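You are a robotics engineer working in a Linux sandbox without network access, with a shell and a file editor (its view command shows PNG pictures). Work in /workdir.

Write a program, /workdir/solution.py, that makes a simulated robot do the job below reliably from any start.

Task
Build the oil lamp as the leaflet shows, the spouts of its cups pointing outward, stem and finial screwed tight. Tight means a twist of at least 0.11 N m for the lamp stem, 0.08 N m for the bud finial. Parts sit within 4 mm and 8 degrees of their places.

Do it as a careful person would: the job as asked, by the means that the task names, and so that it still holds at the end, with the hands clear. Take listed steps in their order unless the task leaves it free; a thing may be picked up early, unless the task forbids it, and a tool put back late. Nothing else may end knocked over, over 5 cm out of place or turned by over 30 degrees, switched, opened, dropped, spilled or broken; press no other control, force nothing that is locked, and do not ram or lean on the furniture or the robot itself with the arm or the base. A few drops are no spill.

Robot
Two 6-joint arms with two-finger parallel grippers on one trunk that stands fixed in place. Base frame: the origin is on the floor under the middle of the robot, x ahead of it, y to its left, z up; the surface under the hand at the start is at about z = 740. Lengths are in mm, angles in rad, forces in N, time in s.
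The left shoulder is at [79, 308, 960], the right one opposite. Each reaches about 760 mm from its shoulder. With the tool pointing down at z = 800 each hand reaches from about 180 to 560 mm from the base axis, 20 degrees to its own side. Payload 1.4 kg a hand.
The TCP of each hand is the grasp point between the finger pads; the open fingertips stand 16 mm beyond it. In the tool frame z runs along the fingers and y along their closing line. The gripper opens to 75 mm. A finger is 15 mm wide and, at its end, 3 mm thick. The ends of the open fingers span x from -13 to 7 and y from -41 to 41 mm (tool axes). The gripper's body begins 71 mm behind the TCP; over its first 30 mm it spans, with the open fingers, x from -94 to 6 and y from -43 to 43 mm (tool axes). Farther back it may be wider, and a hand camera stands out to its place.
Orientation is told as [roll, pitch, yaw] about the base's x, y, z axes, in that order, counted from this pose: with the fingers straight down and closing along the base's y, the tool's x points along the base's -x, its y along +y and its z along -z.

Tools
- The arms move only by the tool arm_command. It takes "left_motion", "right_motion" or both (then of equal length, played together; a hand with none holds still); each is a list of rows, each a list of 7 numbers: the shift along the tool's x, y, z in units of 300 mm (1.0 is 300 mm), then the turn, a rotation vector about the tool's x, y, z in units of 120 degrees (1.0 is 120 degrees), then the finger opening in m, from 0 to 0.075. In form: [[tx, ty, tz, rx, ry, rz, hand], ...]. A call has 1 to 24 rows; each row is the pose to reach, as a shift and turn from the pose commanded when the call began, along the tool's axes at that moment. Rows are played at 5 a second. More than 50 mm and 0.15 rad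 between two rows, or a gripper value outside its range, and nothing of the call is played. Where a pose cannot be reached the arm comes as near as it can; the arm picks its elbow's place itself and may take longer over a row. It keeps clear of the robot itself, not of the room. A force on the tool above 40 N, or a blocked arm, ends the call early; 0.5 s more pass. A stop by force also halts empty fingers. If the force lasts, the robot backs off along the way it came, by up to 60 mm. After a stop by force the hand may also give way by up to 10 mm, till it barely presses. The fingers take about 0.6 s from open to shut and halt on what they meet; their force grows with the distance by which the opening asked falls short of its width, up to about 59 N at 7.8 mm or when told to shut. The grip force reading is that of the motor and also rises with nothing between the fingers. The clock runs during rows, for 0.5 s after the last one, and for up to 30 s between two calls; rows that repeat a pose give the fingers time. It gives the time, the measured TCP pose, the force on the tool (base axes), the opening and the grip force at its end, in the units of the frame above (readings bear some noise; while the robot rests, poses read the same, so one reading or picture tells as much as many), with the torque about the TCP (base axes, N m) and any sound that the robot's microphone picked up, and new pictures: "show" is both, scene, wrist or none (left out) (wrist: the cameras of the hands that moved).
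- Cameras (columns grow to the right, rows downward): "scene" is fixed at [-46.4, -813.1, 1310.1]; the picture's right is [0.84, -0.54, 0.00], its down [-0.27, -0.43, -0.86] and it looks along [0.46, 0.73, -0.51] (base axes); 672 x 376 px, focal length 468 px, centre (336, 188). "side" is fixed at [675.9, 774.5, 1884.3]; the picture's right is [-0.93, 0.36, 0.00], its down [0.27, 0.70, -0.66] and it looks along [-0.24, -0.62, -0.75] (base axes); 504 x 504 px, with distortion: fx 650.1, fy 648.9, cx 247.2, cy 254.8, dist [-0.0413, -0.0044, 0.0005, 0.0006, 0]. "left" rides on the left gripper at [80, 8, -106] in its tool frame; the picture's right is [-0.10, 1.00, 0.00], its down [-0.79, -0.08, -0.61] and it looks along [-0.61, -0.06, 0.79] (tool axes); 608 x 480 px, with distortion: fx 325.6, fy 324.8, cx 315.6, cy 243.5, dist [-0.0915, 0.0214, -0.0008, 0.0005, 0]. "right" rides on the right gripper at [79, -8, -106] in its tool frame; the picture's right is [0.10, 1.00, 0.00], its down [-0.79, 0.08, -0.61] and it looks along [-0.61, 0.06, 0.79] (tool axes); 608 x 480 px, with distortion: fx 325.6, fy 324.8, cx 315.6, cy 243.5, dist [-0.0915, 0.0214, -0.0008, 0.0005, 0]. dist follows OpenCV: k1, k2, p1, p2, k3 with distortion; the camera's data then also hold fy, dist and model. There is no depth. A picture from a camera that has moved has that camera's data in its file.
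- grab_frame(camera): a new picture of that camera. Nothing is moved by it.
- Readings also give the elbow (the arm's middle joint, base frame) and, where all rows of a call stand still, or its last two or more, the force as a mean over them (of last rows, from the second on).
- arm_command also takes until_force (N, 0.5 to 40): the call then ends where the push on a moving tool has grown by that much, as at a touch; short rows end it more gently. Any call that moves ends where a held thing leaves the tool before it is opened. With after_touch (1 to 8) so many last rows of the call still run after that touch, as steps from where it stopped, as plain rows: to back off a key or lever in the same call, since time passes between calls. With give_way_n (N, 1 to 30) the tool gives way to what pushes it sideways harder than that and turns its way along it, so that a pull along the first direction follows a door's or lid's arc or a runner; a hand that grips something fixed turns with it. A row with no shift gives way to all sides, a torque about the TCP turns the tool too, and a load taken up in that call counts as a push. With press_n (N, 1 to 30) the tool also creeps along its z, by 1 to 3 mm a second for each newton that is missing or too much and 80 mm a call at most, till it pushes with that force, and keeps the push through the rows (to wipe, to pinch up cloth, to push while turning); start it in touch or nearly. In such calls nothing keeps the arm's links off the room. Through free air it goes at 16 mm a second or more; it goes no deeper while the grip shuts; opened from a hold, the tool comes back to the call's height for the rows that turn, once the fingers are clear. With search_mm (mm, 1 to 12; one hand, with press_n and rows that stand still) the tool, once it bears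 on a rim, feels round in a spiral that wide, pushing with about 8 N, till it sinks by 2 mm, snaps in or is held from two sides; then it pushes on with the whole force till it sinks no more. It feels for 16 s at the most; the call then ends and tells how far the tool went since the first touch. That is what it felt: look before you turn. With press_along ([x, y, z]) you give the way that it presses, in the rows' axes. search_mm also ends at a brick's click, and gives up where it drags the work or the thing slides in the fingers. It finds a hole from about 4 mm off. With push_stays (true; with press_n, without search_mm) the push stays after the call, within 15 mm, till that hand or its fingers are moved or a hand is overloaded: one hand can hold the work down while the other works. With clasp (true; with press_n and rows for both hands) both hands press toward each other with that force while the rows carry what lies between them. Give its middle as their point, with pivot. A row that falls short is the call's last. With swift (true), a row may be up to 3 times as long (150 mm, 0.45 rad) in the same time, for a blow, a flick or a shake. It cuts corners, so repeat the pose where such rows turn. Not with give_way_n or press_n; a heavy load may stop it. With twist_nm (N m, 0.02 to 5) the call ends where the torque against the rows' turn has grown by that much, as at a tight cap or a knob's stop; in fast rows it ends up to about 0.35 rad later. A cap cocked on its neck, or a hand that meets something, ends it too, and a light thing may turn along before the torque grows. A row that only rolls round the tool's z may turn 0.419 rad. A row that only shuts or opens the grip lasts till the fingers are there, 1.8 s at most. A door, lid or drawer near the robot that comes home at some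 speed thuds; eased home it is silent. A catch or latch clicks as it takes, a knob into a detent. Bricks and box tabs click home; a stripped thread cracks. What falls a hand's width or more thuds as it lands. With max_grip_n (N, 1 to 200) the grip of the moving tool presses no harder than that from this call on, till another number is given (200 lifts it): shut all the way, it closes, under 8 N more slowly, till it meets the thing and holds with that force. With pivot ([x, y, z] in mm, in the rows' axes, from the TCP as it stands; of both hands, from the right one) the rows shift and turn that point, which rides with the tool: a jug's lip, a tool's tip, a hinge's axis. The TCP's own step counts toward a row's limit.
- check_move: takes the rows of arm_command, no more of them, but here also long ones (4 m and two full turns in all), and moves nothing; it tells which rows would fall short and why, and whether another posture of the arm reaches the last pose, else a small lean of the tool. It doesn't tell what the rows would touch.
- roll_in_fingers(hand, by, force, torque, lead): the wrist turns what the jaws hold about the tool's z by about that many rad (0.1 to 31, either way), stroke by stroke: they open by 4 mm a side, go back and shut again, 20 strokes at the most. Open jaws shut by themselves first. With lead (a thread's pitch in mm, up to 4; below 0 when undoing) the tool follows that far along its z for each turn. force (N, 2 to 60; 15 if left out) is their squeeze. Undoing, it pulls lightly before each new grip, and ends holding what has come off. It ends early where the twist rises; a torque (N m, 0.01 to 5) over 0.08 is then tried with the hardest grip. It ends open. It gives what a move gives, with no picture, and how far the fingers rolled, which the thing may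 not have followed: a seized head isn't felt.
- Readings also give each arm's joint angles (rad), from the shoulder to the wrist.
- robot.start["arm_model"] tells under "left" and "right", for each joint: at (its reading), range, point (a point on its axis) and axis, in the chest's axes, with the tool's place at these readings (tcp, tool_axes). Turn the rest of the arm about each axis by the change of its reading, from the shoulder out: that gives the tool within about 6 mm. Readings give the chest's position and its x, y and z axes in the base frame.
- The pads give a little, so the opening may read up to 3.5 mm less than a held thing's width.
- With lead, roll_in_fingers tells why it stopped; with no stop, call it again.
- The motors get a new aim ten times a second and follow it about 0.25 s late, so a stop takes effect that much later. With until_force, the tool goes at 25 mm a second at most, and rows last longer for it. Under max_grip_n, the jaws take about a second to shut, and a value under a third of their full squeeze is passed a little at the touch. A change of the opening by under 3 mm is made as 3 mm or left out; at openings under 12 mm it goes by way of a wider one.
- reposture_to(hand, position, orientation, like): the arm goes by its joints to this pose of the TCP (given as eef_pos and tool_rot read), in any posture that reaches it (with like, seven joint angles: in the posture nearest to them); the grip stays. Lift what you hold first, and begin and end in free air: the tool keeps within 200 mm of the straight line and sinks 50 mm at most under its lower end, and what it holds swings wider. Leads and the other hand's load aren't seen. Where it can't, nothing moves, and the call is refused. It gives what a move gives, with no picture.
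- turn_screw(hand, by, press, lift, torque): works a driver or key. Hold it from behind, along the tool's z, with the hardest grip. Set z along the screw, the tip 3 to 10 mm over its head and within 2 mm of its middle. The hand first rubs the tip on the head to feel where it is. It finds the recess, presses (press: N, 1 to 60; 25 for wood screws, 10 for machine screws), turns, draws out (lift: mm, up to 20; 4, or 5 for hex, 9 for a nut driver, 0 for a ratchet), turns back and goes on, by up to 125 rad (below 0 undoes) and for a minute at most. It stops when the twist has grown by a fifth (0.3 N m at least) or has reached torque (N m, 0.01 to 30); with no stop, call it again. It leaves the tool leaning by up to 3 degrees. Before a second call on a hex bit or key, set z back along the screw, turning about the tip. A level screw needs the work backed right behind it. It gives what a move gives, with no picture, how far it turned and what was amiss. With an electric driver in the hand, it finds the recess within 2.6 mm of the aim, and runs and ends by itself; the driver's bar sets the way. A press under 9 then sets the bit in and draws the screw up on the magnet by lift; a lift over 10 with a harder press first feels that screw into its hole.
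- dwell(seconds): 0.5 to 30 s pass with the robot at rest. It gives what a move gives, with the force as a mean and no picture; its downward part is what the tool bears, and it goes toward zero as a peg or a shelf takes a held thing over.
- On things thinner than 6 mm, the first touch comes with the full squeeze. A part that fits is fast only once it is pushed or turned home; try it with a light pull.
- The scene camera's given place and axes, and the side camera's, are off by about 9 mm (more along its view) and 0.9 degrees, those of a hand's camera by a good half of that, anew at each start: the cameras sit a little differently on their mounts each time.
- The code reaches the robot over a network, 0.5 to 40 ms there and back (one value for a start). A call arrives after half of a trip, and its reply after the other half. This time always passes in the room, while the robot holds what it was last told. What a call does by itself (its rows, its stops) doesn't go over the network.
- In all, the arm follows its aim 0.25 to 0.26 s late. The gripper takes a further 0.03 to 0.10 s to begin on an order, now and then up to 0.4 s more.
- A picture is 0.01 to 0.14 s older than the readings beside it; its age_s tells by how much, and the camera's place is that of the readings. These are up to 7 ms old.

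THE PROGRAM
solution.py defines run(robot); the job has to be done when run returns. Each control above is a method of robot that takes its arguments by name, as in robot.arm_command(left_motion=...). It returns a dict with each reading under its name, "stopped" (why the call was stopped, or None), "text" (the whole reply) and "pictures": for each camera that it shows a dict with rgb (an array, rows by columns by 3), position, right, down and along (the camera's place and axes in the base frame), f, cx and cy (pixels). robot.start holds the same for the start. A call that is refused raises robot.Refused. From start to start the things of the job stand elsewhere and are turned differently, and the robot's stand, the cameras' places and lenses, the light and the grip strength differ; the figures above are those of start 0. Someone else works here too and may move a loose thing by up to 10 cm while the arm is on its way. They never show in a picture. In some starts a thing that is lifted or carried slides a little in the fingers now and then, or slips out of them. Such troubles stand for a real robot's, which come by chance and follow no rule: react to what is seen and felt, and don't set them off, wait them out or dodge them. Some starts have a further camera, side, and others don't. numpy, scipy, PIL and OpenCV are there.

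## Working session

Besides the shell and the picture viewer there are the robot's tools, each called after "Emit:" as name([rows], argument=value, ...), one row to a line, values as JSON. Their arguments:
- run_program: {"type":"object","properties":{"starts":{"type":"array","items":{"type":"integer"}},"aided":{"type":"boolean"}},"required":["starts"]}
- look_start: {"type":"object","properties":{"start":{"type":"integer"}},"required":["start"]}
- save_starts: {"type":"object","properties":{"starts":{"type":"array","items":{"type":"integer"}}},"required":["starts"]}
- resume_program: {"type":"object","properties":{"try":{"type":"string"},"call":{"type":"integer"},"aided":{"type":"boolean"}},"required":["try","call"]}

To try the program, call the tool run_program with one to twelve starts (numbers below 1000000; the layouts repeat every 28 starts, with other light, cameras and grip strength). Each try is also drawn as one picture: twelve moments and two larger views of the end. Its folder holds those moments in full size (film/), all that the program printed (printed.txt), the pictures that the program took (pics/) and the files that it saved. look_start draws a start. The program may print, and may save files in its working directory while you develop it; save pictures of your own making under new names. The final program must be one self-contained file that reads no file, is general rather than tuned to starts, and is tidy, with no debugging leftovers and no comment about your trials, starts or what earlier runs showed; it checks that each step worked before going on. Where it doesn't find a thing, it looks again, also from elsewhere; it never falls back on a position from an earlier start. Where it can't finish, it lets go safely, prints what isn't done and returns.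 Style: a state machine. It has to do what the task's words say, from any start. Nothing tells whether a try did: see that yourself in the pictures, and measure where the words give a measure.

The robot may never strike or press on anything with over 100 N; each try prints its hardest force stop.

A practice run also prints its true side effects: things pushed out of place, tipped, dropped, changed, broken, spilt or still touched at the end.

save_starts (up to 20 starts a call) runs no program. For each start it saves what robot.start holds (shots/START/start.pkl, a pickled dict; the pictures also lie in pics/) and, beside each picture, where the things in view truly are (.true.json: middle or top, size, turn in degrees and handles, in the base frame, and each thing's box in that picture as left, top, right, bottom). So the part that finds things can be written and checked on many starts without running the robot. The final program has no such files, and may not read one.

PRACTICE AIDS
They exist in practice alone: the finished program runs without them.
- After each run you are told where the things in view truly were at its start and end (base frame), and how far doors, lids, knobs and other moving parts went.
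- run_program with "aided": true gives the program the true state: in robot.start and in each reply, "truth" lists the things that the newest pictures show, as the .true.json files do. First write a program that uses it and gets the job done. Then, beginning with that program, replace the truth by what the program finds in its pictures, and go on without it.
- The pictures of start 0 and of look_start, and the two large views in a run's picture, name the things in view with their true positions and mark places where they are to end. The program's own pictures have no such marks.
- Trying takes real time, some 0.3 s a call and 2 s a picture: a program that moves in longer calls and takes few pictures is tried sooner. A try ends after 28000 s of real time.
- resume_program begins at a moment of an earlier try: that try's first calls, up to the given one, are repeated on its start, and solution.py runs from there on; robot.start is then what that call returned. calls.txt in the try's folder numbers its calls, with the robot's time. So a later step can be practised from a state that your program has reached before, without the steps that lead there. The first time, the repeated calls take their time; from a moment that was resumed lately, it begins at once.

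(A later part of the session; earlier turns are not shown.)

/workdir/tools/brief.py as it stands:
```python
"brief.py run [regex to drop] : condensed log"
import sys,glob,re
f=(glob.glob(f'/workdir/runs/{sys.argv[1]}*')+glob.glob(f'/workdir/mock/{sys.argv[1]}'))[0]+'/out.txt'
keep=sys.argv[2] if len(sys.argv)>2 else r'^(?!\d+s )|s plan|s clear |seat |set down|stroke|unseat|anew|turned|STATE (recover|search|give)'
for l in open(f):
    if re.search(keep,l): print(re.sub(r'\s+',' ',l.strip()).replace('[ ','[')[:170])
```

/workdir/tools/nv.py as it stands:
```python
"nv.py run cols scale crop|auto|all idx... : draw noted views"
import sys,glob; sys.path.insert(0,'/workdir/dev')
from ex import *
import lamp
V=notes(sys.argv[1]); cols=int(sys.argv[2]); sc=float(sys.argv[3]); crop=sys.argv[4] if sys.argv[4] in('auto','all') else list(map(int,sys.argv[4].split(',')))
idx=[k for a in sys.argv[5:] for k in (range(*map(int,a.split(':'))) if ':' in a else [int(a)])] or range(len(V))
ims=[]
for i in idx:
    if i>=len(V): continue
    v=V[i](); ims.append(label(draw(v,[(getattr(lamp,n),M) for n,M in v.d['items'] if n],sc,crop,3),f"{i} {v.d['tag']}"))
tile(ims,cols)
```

```bash
cd /workdir; python tools/brief.py 033_start27 '^(?!\d+s )|s plan|s clear |seat |set down|unseat|anew|turned|site|STATE (search|give)' | cut -c1-130 | head -110
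```

```text
survey: left hand out of reach, approached as far as the arm can
34s site [373.49 51.47 749. ] [333.52 73.3 749. ] 1.28 1.28
36s clear stem [235.38 44.66 760.09] 0.45 inf 3.95
37s anew#64 stem 0.54 [235.12 42.63 760.46] 93.13
39s set down stem left [493.19 368.46 762.58] 92.70 1.70 1.50 57
41s clear finial [415.91 -37.34 760.01] 0.00 inf 3.50
42s anew#70 finial 0.27 [408.86 -41.71 768.22] 44.72
44s set down finial left [263.09 381.71 760. ] 90.00 1.73 1.50 64
44s anew#75 finial 0.48 [260.4 401.59 759.37] 88.89
45s turned 0.00 [-48.74 26.62 0. ] -0.90 [-35.59 18.58 1.36]
46s plan arm [399.9 386.74 776.66] left True 0.00 1.68 0.03 0.18
46s seat arm left 4 0.47 0.00 6.15
mount: the arm does not go into its seat
49s seat arm left 0 0.65 0.00 15.40
mount: the arm does not go into its seat
53s seat arm left 0 0.87 0.00 17.66
53s set down arm left [307.28 -227.9 765.65] 20.80 4.23 2.57 10
55s anew#165 arm 0.38 [340.91 -267.08 770.15] 8.42
lay_down: the arm is not where it was
56s plan arm [401.01 260.3 776.15] left True 0.00 2.05 0.03 0.18
56s seat arm left 4 0.05 0.00 5.94
mount: the arm does not go into its seat
59s seat arm left 4 0.07 0.00 12.89
mount: the arm does not go into its seat
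62s seat arm left 4 0.06 0.00 15.85
63s set down arm left [307.04 -228.36 765.66] 21.53 4.15 2.57 10
66s anew#252 arm 0.47 [941.27 -1178.6 781.32] 91.51
67s plan arm [400.63 302.49 776.31] left True 0.00 2.28 0.03 0.18
67s seat arm left 0 0.30 0.00 5.97
68s plan arm [400.58 344.78 776.44] left True 0.00 2.39 0.03 0.18
68s seat arm left 4 0.15 0.00 6.16
72s plan arm [401.11 218.18 776.1 ] left True 0.00 2.53 0.03 0.18
72s seat arm left 1 0.00 0.00 31.92
75s plan arm [941.27 -1178.6 781.32] left True 0.00 inf inf 0.18
plan: no hand can take the arm as it lies
76s STATE search
80s plan arm [340.3 -275.68 767.97] right True 0.00 3.26 0.75 0.18
pick: the fingers missed the arm
82s plan arm [338.46 -276.97 770.45] right True 0.00 3.54 1.03 0.18
pick: the fingers missed the arm
84s plan arm [336.79 -280.06 770.94] right True 0.00 3.61 1.11 0.18
pick: the fingers missed the arm
86s plan arm [334.67 -278.88 770.88] right True 0.00 3.59 1.19 0.18
87s seat arm right 2 1.15 0.00 0.95
92s plan arm [346.6 -249.41 767.03] left True 72.00 11.46 6.33 0.18
94s turned 78.00 [-6.39 1.75 -0. ] 67.43 [-2.26 10.53 1.33]
95s plan arm [346.6 -249.41 767.03] right True 0.00 10.42 6.33 0.18
97s anew#392 arm 0.42 [333.8 -243.24 754.8 ] 78.90
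98s plan arm [333.8 -243.24 754.8 ] right False 0.00 4.71 0.02 0.18
99s set down arm right [360.36 -161.33 756.11] 78.51 2.73 2.65 12
100s plan arm [319.4 -176.85 753.58] right True 0.00 3.47 0.23 0.18
100s seat arm right 3 0.20 0.00 45.92
104s plan collar [238.96 293.65 756.09] left True 0.00 0.04 0.00 0.00
104s seat collar left 0 0.00 135.00 0.97
105s plan stem [488.72 325.11 758.55] left True 0.00 2.31 0.00 0.00
106s anew#428 stem 0.51 [488.08 328.29 759.62] 92.92
107s seat stem left 0 0.32 -180.00 48.15
129s plan cup [497.83 86.49 762.36] left True 0.00 0.01 0.00 0.00
129s seat cup left 3 0.15 0.00 1.44
131s plan cup [244.86 -41.25 764.22] left True 0.00 0.03 0.00 0.00
131s seat cup left 4 0.28 0.00 0.41
133s plan cup [328.04 -64.88 762.92] left True 0.00 0.08 0.00 0.00
134s seat cup left 1 0.10 0.00 6.58
mount: no free way for the arm
recover: no free way for the arm
recover: no free way for the arm
138s seat cup left 1 0.10 0.00 6.77
mount: the cup does not go into its seat
145s seat cup left 1 0.03 0.00 8.06
146s set down cup left [283.28 289.48 749. ] 0.00 0.11 0.00 56
147s plan cup [279.54 293.78 763.33] left True 0.00 0.01 0.00 0.00
147s seat cup left 0 0.30 0.00 2.04
149s plan cup [383.45 -344.05 750.01] right True 0.00 0.70 0.00 0.00
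151s anew#595 cup 0.47 [382.58 -343.56 749.45] 2.16
151s seat cup right 2 0.17 0.00 0.70
153s plan cup [239.46 -229.17 763.65] right True 0.00 1.88 0.00 0.01
153s seat cup right 1 0.18 0.00 20.69
mount: the lamp is not where it was
157s seat cup right 1 0.15 0.00 20.83
mount: the lamp is not where it was
161s seat cup right 1 0.21 0.00 19.08
162s set down cup right [286.47 -119.37 749. ] 0.00 0.11 0.01 58
164s anew#646 cup 0.51 [282.5 -117.16 761.16] 0.97
164s plan cup [282.31 -117.14 761.07] left True 0.00 0.10 0.00 0.00
pick: stopped in row 7 (left hand): the held thing left the tool; the commanded pose is now the measured one
the cup has fallen
167s STATE search
169s plan cup [281.5 -118.74 764.21] left True 0.00 0.09 0.00 0.01
169s seat cup left 1 0.04 0.00 6.62
170s plan dish [434.45 -200.84 761.32] right True 0.00 0.65 0.00 0.10
172s anew#676 dish 0.55 [431.51 -200.59 757.72] 0.80
172s seat dish right 0 0.00 120.00 21.16
176s plan finial [260.42 401.63 759.22] left True 0.00 1.55 0.01 0.21
176s seat finial left 0 0.00 -90.00 47.93
mount: the lamp is not where it was
182s seat finial left 0 0.00 -90.00 48.23
mount: the lamp is not where it was
188s seat finial left 0 0.00 -90.00 50.02
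190s set down finial left [483.38 183.5 749. ] 0.00 0.35 0.21 83
191s anew#777 finial 0.49 [488.12 188.76 769.95] 1.93
191s plan finial [488.12 188.76 769.95] left True 0.00 0.19 0.00 0.19
191s seat finial left 0 0.08 -135.00 7.30
mount: the finial does not go into its seat
198s site [295.36 178.65 749. ] [295.36 178.65 749. ] 1.81 1.21
201s site [290.68 234.51 749. ] [290.68 234.51 749. ] 2.72 1.48
201s seat finial left 0 0.01 -90.00 8.07
mount: the lamp is not where it was
216s site [407.87 -269.51 749. ] [407.87 -269.51 749. ] 8.69 2.00
217s unseated#861 0.02 [-2.39 2.08 0.64][0.73 -1.38 -1.07]
recover: the cup does not sit in its place
```

```bash
cd /workdir; grep -v "rack\|explored\|part#" runs/033_start27/out.txt | sed 's/  */ /g; s/\[ /[/g' | cut -c1-140 | sed -n 1,135p
```

```text
0s STATE survey
1s fingers right 0.75 [-3.11 -8.26 -13.01][-0.13 -0.11 0.25]
1s lamp?#0 0.66 279
1s fingers right 0.75 [-3.04 -8.24 -13.08][-0.15 -0.14 0.28]
1s base#1 right 0.60 453 [1.74 3.88 2.74][1.32 0.57 0.06]
2s fingers right 0.60 [-3.96 -7.84 -13.07][-0.02 0.19 0.28]
3s base#2 right 0.61 471 [5.62 7.38 3.22][0.35 -0.13 0.35]
3s base#3 right 0.63 376 [2.86 -1.16 -1.31][0.89 0.69 -0.4 ]
4s base#4 right 0.58 375 [0.1 -0.42 -2.12][0.55 0.58 -0.09]
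4s base#5 right 0.55 456 [-0.51 -2.43 -0.21][-0.09 0.03 -0.09]
5s base#6 right 0.59 460 [-1.22 1.25 0.44][0.4 0.21 0.14]
5s base#7 right 0.62 459 [-2.3 1.08 0.14][0.01 0.55 0.32]
5s errors right [0.0, -0.45, 0.26, -0.15, 1.63, 2.78] [-3.68 -7.76 -13.22][0.04 0.2 0.19] [0.06 0.02 0.26 0. ] [376.4 49.36 -0.92]
5s fingers left 0.77 [1.16 0.19 2.47][-0.68 0.02 0.21]
6s base#8 left 0.67 460 [3.27 -1.22 1.09][0.25 -1.37 0.33]
7s fingers left 0.74 [1.13 0.16 2.58][-0.66 0.03 0.19]
8s base#9 left 0.66 371 [2. 1.07 -0.24][0.22 -0.47 0.74]
8s fingers left 0.63 [1.28 0.43 2.29][-0.6 -0.03 0.19]
9s base#10 left 0.67 467 [-0.32 -1.15 0.59][0.08 -0.08 0.04]
9s base#11 left 0.65 390 [-0.76 1.67 0.1 ][0.03 0.39 0.45]
10s base#12 left 0.65 465 [0.14 -1.26 1.05][-0.34 -0.12 0.42]
11s base#13 left 0.72 383 [-1.01 -3.2 0.48][-0.15 -0.18 0.08]
11s base#14 left 0.66 464 [-0.61 0.55 -0.07][0.05 -0.03 0.26]
12s errors left [-0.61, 0.09, -0.12, 0.76, -0.94, 0.5] [1.19 0.24 2.48][-0.7 -0.01 0.2 ] [0.01 0. 0.31 0.02] [374.12 50.57 -0.01]
survey: left hand out of reach, approached as far as the arm can
17s STATE recover
17s STATE survey
17s lamp?#35 0.66 386
17s base#36 left 0.64 460 [0.81 -0.65 -0.44][-0.09 -0.14 -0.19]
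18s base#37 left 0.71 378 [-0.36 -0.25 0.19][0.02 -0.22 -0.1 ]
18s base#38 left 0.71 377 [-0.07 0.61 -0.44][-0.18 0.16 0.28]
19s base#39 left 0.67 459 [-1.02 -1.49 0.52][-0.03 0. -0.32]
19s base#40 left 0.65 459 [-0.79 0.7 0.43][-0.08 0.3 0.22]
20s base#41 left 0.64 462 [-0.39 -2.62 0.96][-0.21 0.1 -0.37]
21s base#42 left 0.70 254 [0.48 1.28 -1.91][-0.14 0.13 0.07]
21s errors left [-0.63, -0.19, 0.09, 0.75, -0.96, 0.6] [1.13 0.19 2.45][-0.72 -0.02 0.23] [0.03 -0.01 0.31 -0.08] [373.07 51.17 0.32]
22s base#43 right 0.58 373 [1.32 -1.35 -0.71][0.34 0.21 -0.26]
22s base#44 right 0.65 385 [0.57 0.93 0.96][0.18 -0.02 -0.35]
23s base#45 right 0.58 372 [0.95 0.29 0.08][0.61 0.34 -0.23]
24s base#46 right 0.62 382 [-0.65 0.1 -0.76][0.49 0.13 -0.34]
24s base#47 right 0.60 458 [-2.14 0.68 -0.81][0.05 0.2 0.19]
25s base#48 right 0.62 451 [-0.67 1.09 -0.31][0.02 0.22 0.08]
26s base#49 right 0.59 453 [-1.74 1.42 0.42][-0.05 0.52 0.24]
26s errors right [0.37, -0.52, 0.37, -0.13, 1.6, 2.31] [-4.09 -7.84 -13.1 ][0.02 0.45 0.06] [0.06 -0.01 0.35 0. ] [373.49 51.47 0.44]
34s site [373.49 51.47 749. ] [333.52 73.3 749. ] 1.28 1.28
34s STATE choose
34s STATE clear
36s clear stem [235.38 44.66 760.09] 0.45 inf 3.95
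36s STATE pick
36s examine#63 stem 0.55 [-0.41 1.16 -1.46][-0.41 0.2 -0.01]
37s anew#64 stem 0.54 [235.12 42.63 760.46] 93.13
37s refind#65 stem 0.59 226 [-0.17 0.14 -0.01][-0.02 -0.15 -0.01]
37s at grasp [-1.5 -0.97 -1.1 ][0.01 -0.19 -0.02] [-0.7, 0.4, 1.2]
37s grip 22.20
38s held#66 0.58 0.58 224 [0.42 -0.24 -0.14][0.01 0.51 0.09]
38s STATE lay_down
39s set down stem left [493.19 368.46 762.58] 92.70 1.70 1.50 57
40s held#67 0.62 0.62 222 [0.05 0.04 0.14][0.07 0.64 -0.01]
40s down [3.21 -3.33 -0.37][-0.3 -0.17 -0.67] [-0.5, 1.0, 4.2]
40s examine#68 stem 0.64 [-1.75 -1.74 -1.14][-0.44 0.85 0.18]
40s STATE choose
40s STATE clear
41s clear finial [415.91 -37.34 760.01] 0.00 inf 3.50
41s STATE pick
41s examine#69 finial 0.41 [0.46 -1.32 0.14][-0.14 0.12 -0.01]
42s anew#70 finial 0.27 [408.86 -41.71 768.22] 44.72
42s refind#71 finial 0.57 108 [-0.28 -0.05 -0.14][-0.25 -0.05 -0.03]
42s at grasp [-0.53 -0.74 -2.65][0.13 -0.09 -0.01] [-3.0, 1.5, 1.1]
42s grip 20.70
42s held#72 0.59 0.59 115 [0.97 -0.06 -0.15][0.11 0.08 1.05]
42s STATE lay_down
44s set down finial left [263.09 381.71 760. ] 90.00 1.73 1.50 64
44s held#73 0.59 0.59 115 [-0.06 0.02 0.2 ][0.06 0.35 -0.05]
44s down [1. 3.2 -1.74][0.15 0.5 1.01] [-2.0, 0.1, 9.8]
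44s examine#74 finial 0.47 [0.15 -0.27 0.17][0.53 -1.49 0.19]
44s anew#75 finial 0.48 [260.4 401.59 759.37] 88.89
44s STATE choose
44s STATE clear
45s STATE turn
45s stroke base left 3.00 0.00 1.00
45s lamp#76 0.65 555 [-0.47 -0.6 0.11][-0.06 0.25 -0.08]
45s at grasp [0.92 0.96 -0.29][-0.17 -0.07 -0.06] [0.3, -0.3, 1.6]
45s grip 59.70
45s swept [0.26, 0.56, -0.04] [5.2, -3.6, 0.4]
45s lamp#77 0.63 542 [2.66 -1.5 1.04][-0.1 0.07 0.05]
45s turned 0.00 [-48.74 26.62 0. ] -0.90 [-35.59 18.58 1.36]
45s STATE choose
45s STATE plan
46s plan arm [399.9 386.74 776.66] left True 0.00 1.68 0.03 0.18
46s STATE pick
46s examine#78 arm 0.53 [-0.98 -1.28 -0.05][-0.5 -0.23 0.33]
46s refind#79 arm 0.51 255 [-0.65 0.32 -0.02][0.37 -0.65 -0.13]
46s at grasp [0.05 0.44 0.12][-0.03 -0.11 -0.2 ] [-0.4, 0.7, 1.7]
46s grip 7.40
46s held#80 0.50 0.51 136 [-0.53 -0.02 0.11][0.35 1.06 -0.15]
46s STATE mount
46s seat arm left 4 0.47 0.00 6.15
46s held#81 0.60 0.60 131 [-0.6 -0.16 -0.14][-0.24 7.57 0.09]
46s lamp#82 0.71 465 [0.65 1.52 -0.73][-0.05 -0.03 0.29]
46s sight#83 0.67 0.54 [-1.95 0.33 23.13][0.36 0.78 -0. ] [-1.3, 1.2, -1.4]
46s miss [2.08 -3.74] 0.00 6.96
46s sight#84 0.68 0.53 [-0.28 0.42 23.19][0.11 0.46 0.1 ] [-0.7, -0.2, -0.9]
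46s miss [1.41 -2.3 ] -0.10 7.09
46s sight#85 0.69 0.54 [1.45 0.61 23.27][0.05 0.11 0.07] [-1.6, 0.5, -1.1]
46s miss [1. -0.21] -0.07 7.28
46s sight#86 0.68 0.53 [1.47 0.66 23.23][0.04 0.05 0.08] [0.0, 0.1, -0.5]
46s miss [0.87 -0.12] -0.08 7.18
46s sight#87 0.69 0.54 [1.64 0.78 23.23][0.09 0.06 0.05] [2.2, -1.0, 0.5]
46s miss [0.74 -0.02] -0.05 7.14
47s sight#88 0.67 0.54 [1.02 2.18 23.28][0.71 0.19 0.08] [-0.3, 0.5, -0.3]
47s miss [-0.66 -1.26] -0.08 7.07
47s sight#89 0.66 0.53 [0.86 0.65 23.19][-0.07 0.22 0.01] [-1.4, 0.3, -1.8]
47s miss [0.88 -0.66] -0.01 7.08
47s sight#90 0.68 0.52 [1.35 1.01 23.25][0.08 0.12 0.08] [-0.7, 0.5, -0.2]
47s miss [0.36 -0.33] -0.08 7.15
47s sight#91 0.68 0.54 [1.77 1.33 23.35][0.36 0.07 0.01] [0.0, 2.0, -2.0]
47s miss [0.02 -0.13] -0.01 6.79
47s sight#92 0.67 0.55 [-0.71 -0.31 14.7 ][-0.05 0.89 0.17] [-1.2, -1.9, 14.9]
47s held#93 0.55 0.54 129 [-0.63 -0.05 0.39][-0.07 0.38 0.06]
47s lamp#94 0.67 454 [0.88 -0.23 2.33][-0.11 -0.2 0.03]
47s sight#95 0.69 0.54 [-1.11 -0.53 26.18][0.5 0.18 -0. ] [-0.4, -0.2, -1.7]
47s miss [3.44 -3.11] 0.00 9.88
47s sight#96 0.69 0.54 [1.03 0.77 26.31][0.71 -0.32 -0.03] [-0.7, 0.1, -0.6]
47s miss [1.53 -1.28] 0.03 10.02
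47s sight#97 0.68 0.54 [1.43 1.1 26.37][0.75 -0.39 -0.02] [0.0, -1.2, -0.4]
47s miss [1.19 -1.04] 0.02 10.20
47s sight#98 0.68 0.56 [1.97 1.42 26.39][0.83 -0.53 -0.04] [-0.6, 1.1, -1.9]
47s miss [0.68 -0.97] 0.05 9.95
47s sight#99 0.67 0.55 [1.99 1.44 26.39][0.82 -0.54 -0.05] [0.0, 0.4, -0.9]
47s miss [0.53 -0.96] 0.06 9.90
47s sight#100 0.69 0.55 [2. 1.44 26.37][0.87 -0.54 -0.05] [-0.9, 0.1, -0.4]
47s miss [0.5 -0.96] 0.05 9.87
48s sight#101 0.68 0.56 [4.59 2.25 26.63][0.84 -1.26 -0.1 ] [0.8, -1.4, -1.3]
48s miss [-1.37 1.83] 0.11 10.40
48s sight#102 0.69 0.52 [-0.47 0.54 26.13][0.71 0.04 -0. ] [1.0, -0.3, -1.1]
```

```bash
cd /workdir; python tools/nv.py 033_start27 3 2 230,130,390,345 79 80 81 91 92 93; grep -A400 "sight#102" runs/033_start27/out.txt | grep -v "miss" | awk '/sight/{l=$0; next} {if(l&&$0~/held|mount|fitted/)print l; l=""; print}' | sed 's/  */ /g; s/\[ /[/g' | cut -c1-120 | head -42
```

```text
48s sight#105 0.69 0.57 [-1.9 -0.7 14.36][0.21 0.39 -0.25] [-2.2, -0.4, 15.3]
48s held#106 0.55 0.54 127 [0.26 -0.33 -0.43][0.04 0.14 -0.34]
48s lamp#107 0.67 452 [0.81 -0.34 2.1 ][-0.07 -0.2 0.15]
48s sight#114 0.69 0.57 [-0.4 -0.27 14.69][-0.34 0.01 0.36] [-0.8, 0.9, 15.3]
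49s held#115 0.57 0.56 130 [-0.34 0.04 0.21][0.08 0.07 0.03]
49s lamp#116 0.69 453 [0.61 -0.27 2.08][-0.06 -0.18 -0.01]
49s sight#122 0.67 0.57 [-0.03 0.31 14.39][0.09 0.38 0.04] [0.4, 0.9, 14.6]
mount: the arm does not go into its seat
49s STATE recover
49s lamp#123 0.67 328 [2.38 1.67 1.62][0.14 -0.29 0.28]
49s lamp#124 0.71 355 [-1.84 -0.66 -0.78][-0.08 0.18 -0.02]
49s STATE mount
49s seat arm left 0 0.65 0.00 15.40
50s held#125 0.53 0.55 118 [0.15 -0.08 -0.33][0.12 0.59 -0.41]
50s lamp#126 0.65 454 [0.26 -0.51 0.13][0.26 -0.25 -0.38]
50s sight#130 0.65 0.54 [-0.19 -0.03 14.44][-0.09 0.79 -0.37] [-1.0, 0.8, 14.8]
50s held#131 0.54 0.54 119 [-0.32 -0.21 0.11][-0. 0.31 -0.23]
50s lamp#132 0.64 449 [1.02 -0.38 1.97][-0.12 -0.12 0.08]
51s sight#138 0.64 0.57 [-0.02 0.06 14.39][-0.04 0.26 -0.4 ] [-0.2, 0.7, 15.0]
51s held#139 0.57 0.56 122 [-0.17 -0.15 0.19][0.12 -0.06 -0.13]
51s lamp#140 0.65 445 [0.94 -0.17 1.99][-0.07 -0.11 0. ]
51s sight#147 0.64 0.58 [-0.37 0.53 14.15][0.19 0.38 -0.68] [0.5, 0.5, 15.5]
51s held#148 0.54 0.53 116 [-0.06 -0.08 -0.01][0.19 0.14 -0.14]
51s lamp#149 0.64 451 [0.93 -0.03 2. ][-0.05 -0.12 -0.02]
52s sight#160 0.64 0.56 [0.26 -0.54 14.15][-0.13 0.08 -0. ] [-0.9, 0.7, 15.6]
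mount: the arm does not go into its seat
52s STATE recover
52s lamp#161 0.67 324 [0.71 -0.82 1.76][-0.32 0. -0.25]
53s lamp#162 0.71 335 [-0.03 2.03 -0.58][0.02 0.16 0.88]
53s STATE mount
53s seat arm left 0 0.87 0.00 17.66
53s STATE lay_down
53s set down arm left [307.28 -227.9 765.65] 20.80 4.23 2.57 10
53s held#163 0.56 0.55 119 [-0.18 -0.01 0.2 ][0.11 -0.12 0.04]
53s down [0.36 0.76 0.52][0.12 0.16 0.05] [-0.8, 0.6, 3.0]
53s examine#164 arm 0.22 [-0.43 -1.48 1.68][-0.53 2.73 -0.38]
55s anew#165 arm 0.38 [340.91 -267.08 770.15] 8.42
lay_down: the arm is not where it was
55s STATE recover
55s lamp#166 0.65 395 [0.8 1.08 0.68][0.13 -0.18 -0.52]
55s lamp#167 0.68 354 [0.21 -2.03 0.11][-0.21 0.04 0.34]
55s STATE choose
```

View /workdir/tmp/a.png

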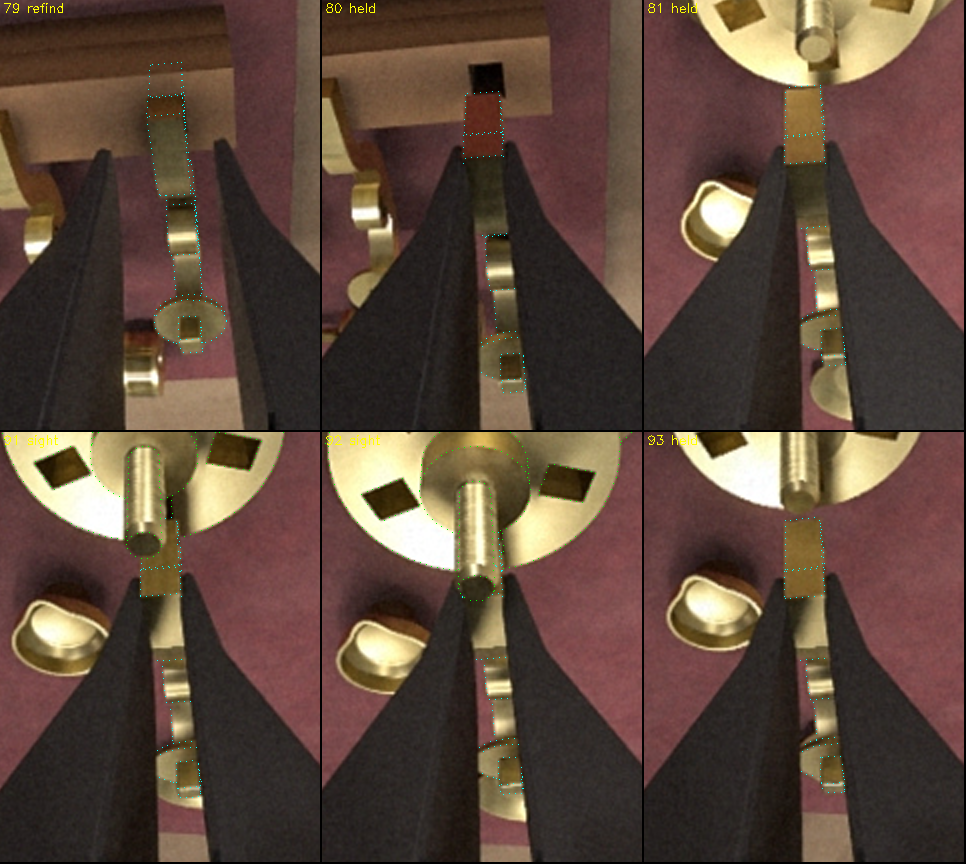

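```bash
cd /workdir; ls; wc -l src/*
```

```text
data
dev
mock
pics
runs
shots
solution.py
src
start0
sub.py
tmp
tools
   100 src/10_geometry.py
    14 src/15_dev.py
   113 src/20_mesh.py
    62 src/25_parts.py
   104 src/27_kinds.py
   230 src/30_vision.py
   261 src/40_hand.py
   163 src/50_bench.py
   365 src/55_looking.py
   190 src/60_handling.py
   212 src/70_fitting.py
   263 src/80_states.py
  2077 total
```

```bash
cd /workdir; cat src/10_geometry.py src/15_dev.py src/27_kinds.py
```

```text
"""Builds the five-armed brass oil lamp.

The hand cameras find the parts by matching meshes to the edges in their pictures. The same
matching calibrates both arms, and lines a held part up with its place. Lengths are in mm,
angles in rad; poses are 4x4 matrices in the robot's base frame unless they are named otherwise.
"""
import contextlib
import copy
import functools
from collections import namedtuple

import cv2
import numpy as np
from scipy.optimize import least_squares
from scipy.spatial import cKDTree
from scipy.spatial.transform import Rotation

RNG = np.random.default_rng(1)
X, Y, Z = np.eye(3)
DEG = np.pi / 180


# ---------------------------------------------------------------------------------------------
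# Geometry
# ---------------------------------------------------------------------------------------------

def norm(v):
    return np.linalg.norm(v, axis=-1)


def unit(v):
    return v / (norm(v)[..., None] + 1e-12)


def wrap(angle, period=2 * np.pi):
    return (angle + period / 2) % period - period / 2


def heading(v):
    return np.arctan2(v[..., 1], v[..., 0])


def toward(angle):
    return np.stack([np.cos(angle), np.sin(angle), np.zeros_like(angle)], -1)


def frame(rotation=np.eye(3), position=(0, 0, 0)):
    rotation, position = np.asarray(rotation), np.asarray(position)
    pose = np.zeros(np.broadcast_shapes(rotation.shape[:-2], position.shape[:-1]) + (4, 4))
    pose[..., :3, :3], pose[..., :3, 3], pose[..., 3, 3] = rotation, position, 1
    return pose


def shift(*offset):
    return frame(position=offset[0] if len(offset) == 1 else offset)


def turn(vector, about=(0, 0, 0)):
    """Rotation by a rotation vector round a point."""
    rotation = Rotation.from_rotvec(np.reshape(vector, (-1, 3))).as_matrix().reshape(*np.shape(vector), 3)
    return frame(rotation, about - rotation @ np.asarray(about, float))


def spin(angle):
    return turn(np.multiply.outer(angle, Z))


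def inv(pose):
    back = np.swapaxes(pose[..., :3, :3], -1, -2)
    return frame(back, -(back @ pose[..., :3, 3:])[..., 0])


def apply(pose, points):
    return np.asarray(points) @ np.swapaxes(pose[..., :3, :3], -1, -2) + (
        pose[..., None, :3, 3] if pose.ndim > 2 and np.ndim(points) > 1 else pose[..., :3, 3])


def nudge(step):
    """Pose of a small step: a shift and a rotation vector."""
    step = np.asarray(step, float)
    return frame(Rotation.from_rotvec(step[..., 3:]).as_matrix(), step[..., :3])


def step_of(pose):
    return np.concatenate([pose[..., :3, 3], Rotation.from_matrix(pose[..., :3, :3]).as_rotvec()], -1)


def lean_of(pose):
    """Angle between a pose's z axis and the vertical."""
    return np.arccos(np.clip(pose[..., 2, 2], -1, 1))


def freedom(shifts, turns, axes=np.eye(4)):
    """Likely small steps of a body (6 x n): along and round the given axes, in the body's frame."""
    rotation, origin = axes[:3, :3], axes[:3, 3]
    basis = np.block([[rotation, np.cross(origin, rotation.T).T], [np.zeros((3, 3)), rotation]])
    size = np.r_[np.broadcast_to(shifts, 3), np.broadcast_to(turns, 3)]
    return (basis * size)[:, size > 0]


NOTES = []  #DEV
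def note(tag, view, items, *values):  #DEV
    import pickle, time  #DEV
    np.set_printoptions(precision=2, suppress=True, linewidth=200)  #DEV
    def text(v):  #DEV
        if isinstance(v, np.ndarray) and v.shape == (6,): return f"{v[:3]}{v[3:] / DEG}".replace("  ", " ")  #DEV
        return f"{v:.2f}" if isinstance(v, (float, np.floating)) else str([int(x) for x in v]) if isinstance(v, list) and v and isinstance(v[0], np.integer) else str(v)  #DEV
    mark = ""  #DEV
    if view is not None:  #DEV
        mark = f"#{len(NOTES)}"; NOTES.append(0)  #DEV
        names = {id(v): k for k, v in globals().items() if isinstance(v, Shape)}  #DEV
        pic = dict(jpg=cv2.imencode(".jpg", view.rgb, [cv2.IMWRITE_JPEG_QUALITY, 97, cv2.IMWRITE_JPEG_SAMPLING_FACTOR, cv2.IMWRITE_JPEG_SAMPLING_FACTOR_444])[1], f=view.focal[0], fy=view.focal[1], cx=view.middle[0] + .5, cy=view.middle[1] + .5, dist=view.dist, right=view.given[:3, 0], down=view.given[:3, 1], along=view.given[:3, 2], position=view.given[:3, 3])  #DEV
        with open("notes.pkl", "ab") as f: pickle.dump(dict(tag=tag, pic=pic, pose=view.pose, tool=view.tool, joints=view.joints, opening=view.opening, items=[(names.get(id(s)), M) for s, M in items]), f)  #DEV
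    print(f"{time.process_time():.0f}s {tag}{mark}", *map(text, values))  #DEV

DOWN = np.diag([-1.0, 1.0, -1.0, 1.0])
ROLLS = np.arange(-180, 180, 15) * DEG


def standing(place):
    """Pose of the base on the board, from its place (x, y, turn)."""
    return shift(place * [1, 1, 0] + BOARD * Z) @ spin(place[..., 2])


def place_of(pose):
    return np.r_[apply(pose, 70 * Z)[:2], heading(pose[:3, 0])]


def hold(point, pitch, beyond):
    """Tool pose in a part's frame, leaning toward -x, with the fingertips so far beyond the point.

    The camera is on the tool's lower side where the pitch (in degrees) is above 0, else on its upper side.
    """
    return shift(point) @ spin(np.pi * (pitch < 0)) @ turn(-pitch * DEG * Y) @ DOWN @ shift(1.5, 0, beyond - 16)


def holds_above(point, width, drop, pitches):
    """Holds whose lowest fingertip corner stays that far under the point: (pose, width, cost in fitting)."""
    return [(hold(point, p, min(drop, (drop - 6.3 * abs(np.sin(p * DEG))) / np.cos(p * DEG))), width, (p / 25) ** 2)
            for p in pitches]


def holds_across(point, width, pitches):
    """Holds on a part that lies on its side; the steeper ones serve only to lay it elsewhere."""
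    return [(hold(point, side * p, 6.5), width, 1.5 if p < 50 else np.inf) for p in pitches for side in (1, -1)]


def pan_holds():
    """Holds across an arm's pan, for an arm that lies on its side."""
    return [(shift(PEG_AT, 0, 4.6) @ spin(way * np.pi / 2) @ hold((0, 0, 0), side * p, 5), 22, 2.5 if p < 50 else np.inf)
            for p in (32, 39, 46, 62, 78, 100) for side in (1, -1) for way in (1, -1)]


def tipped(*leans):
    return turn(np.multiply.outer(leans, Y) * DEG)


class Kind:
    """A kind of part: its seats on the lamp, how it may lie, and the holds that the fingers can take on it.

    From the mouth of its seat the part's tip sinks by depth, of which thread is screwed.
    Rests are the turns in which it can be set down, and falls those in which it may be found besides.
    Rolls are the turns of a hold round the part's axis, with their costs; without them the part is round.
    """

    def __init__(self, name, shape, holds, seats=(), depth=0, thread=0, tip=(0, 0, 0), rests=(), falls=(), rolls=None):
        self.name, self.shape = name, shape
        self.seats, self.rests, self.falls = (np.reshape(poses, (-1, 4, 4)) for poses in (seats, rests, falls))
        self.count, self.depth, self.thread, self.tip = len(self.seats), depth, thread, np.array(tip, float)
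        self.holds, self.widths, self.hold_costs = map(np.array, zip(*holds))
        self.round = rolls is None
        self.rolls, self.roll_costs = (ROLLS, 0 * ROLLS) if self.round else map(np.array, rolls)
        self.grasps = spin(self.rolls)[None] @ self.holds[:, None]
        self.balls = np.insert(thinned(shape.skin, 10), 3, 4, axis=1)

    def resting(self, turns, spots):
        """Poses with these turns in which the part's middle is over the spots and it touches their level."""
        lowest = (turns[..., 2, :3] @ self.shape.points.T).min(-1)
        middle = apply(turns, self.shape.centre)
        return shift(spots - middle * [1, 1, 0] - lowest[..., None] * Z) @ turns


PITCHES, STEEP, ACROSS = (0, 5, 10, 15, 20, 25, 30, 38), (0, 8, 16, 24, 32, 42), (40, 44, 48, 70, 90, 110)
BASES = Kind("base", BASE, holds_above((0, 0, 70), 60, 8, PITCHES + (46,)))
ARMS = Kind("arm", ARM, holds_above((5.5, 0, 6), 8.2, 4.5, PITCHES + (46,)) + pan_holds(),
            spin(SLOTS) @ shift(SLOT_RADIUS, 0, HUB_TOP), 16, tip=(0, 0, -16),
            rests=tipped(-2.5) @ turn(np.outer([1, -1], X) * 78.5 * DEG), falls=tipped(-10), rolls=([0.0], [0.0]))
COLLARS = Kind("collar", COLLAR, holds_above((0, 0, 14), 25, 7.5, PITCHES + (-15, -30, 46)), shift(0, 0, 86.8), 26.2,
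               rests=tipped(0), falls=tipped(180))
STEMS = Kind("stem", STEM, holds_above((0, 0, 29), 23.6, 10, STEEP) + holds_across((0, 0, 29), 23.6, ACROSS),
             shift(0, 0, 102.8), 10.2, 3, rests=tipped(0, 92.7))
CUPS = Kind("cup", CUP,
            holds_above((0, 0, 24), 42, 11, PITCHES + (-15, -30, -38)) + holds_across((0, 0, 23), 42, (48, 65, 90)),
            ARMS.seats @ ON_PEG, 8.6, rests=tipped(0, 62),
            falls=[*tipped(62) @ spin(np.array([-45, 45, -100, 100, 180]) * DEG), *tipped(180)],
            rolls=(ROLLS, 0.3 * np.sin(ROLLS) ** 2 + 8 * np.sin(ROLLS) ** 8))
DISHES = Kind("dish", DISH, holds_above((0, 0, 18), 18.3, 11, PITCHES + (-15, -30, 46)), shift(0, 0, 160), 32.8,
              rests=tipped(0), falls=tipped(165))
FINIALS = Kind("finial", FINIAL, holds_above((0, 0, 17), 22, 13, STEEP) + holds_across((0, 0, 21), 22, ACROSS),
               shift(0, 0, 184), 8.8, 3, rests=tipped(0, 90))
LEAFLET_ORDER = (ARMS, COLLARS, STEMS, CUPS, DISHES, FINIALS)


@functools.lru_cache(64)
def gripper_balls(opening):
    """Balls (x, y, z, radius) that fill the gripper, its camera and the wrist."""
    balls = []
    for z in (14, 8, 1, -8, -19, -32, -47, -58):
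        _, front, back, thick, relief = (np.interp(z, FINGER[:, 0], column) for column in FINGER.T)
        radius = max(thick / 2, 2)
        count = int((front - back) / (2 * radius + 4)) + 1
        for x, r in np.linspace([front - radius, radius], [back + min(radius, 4), min(radius, 4)], count + 1):
            balls += [(x, side * (opening / 2 + relief + r), z, r) for side in (1, -1)]
    balls += [(x, y, -87, 20) for x in (-76, -44, -12) for y in (-36, 0, 36)]
    balls += [(-44, 0, -125, 36), (-44, 0, -180, 38), (-44, 0, -235, 50), (15, 0, -120, 14), (48, 0, -120, 14),
              (87, 0, -116, 21)]
    return np.array(balls)
```

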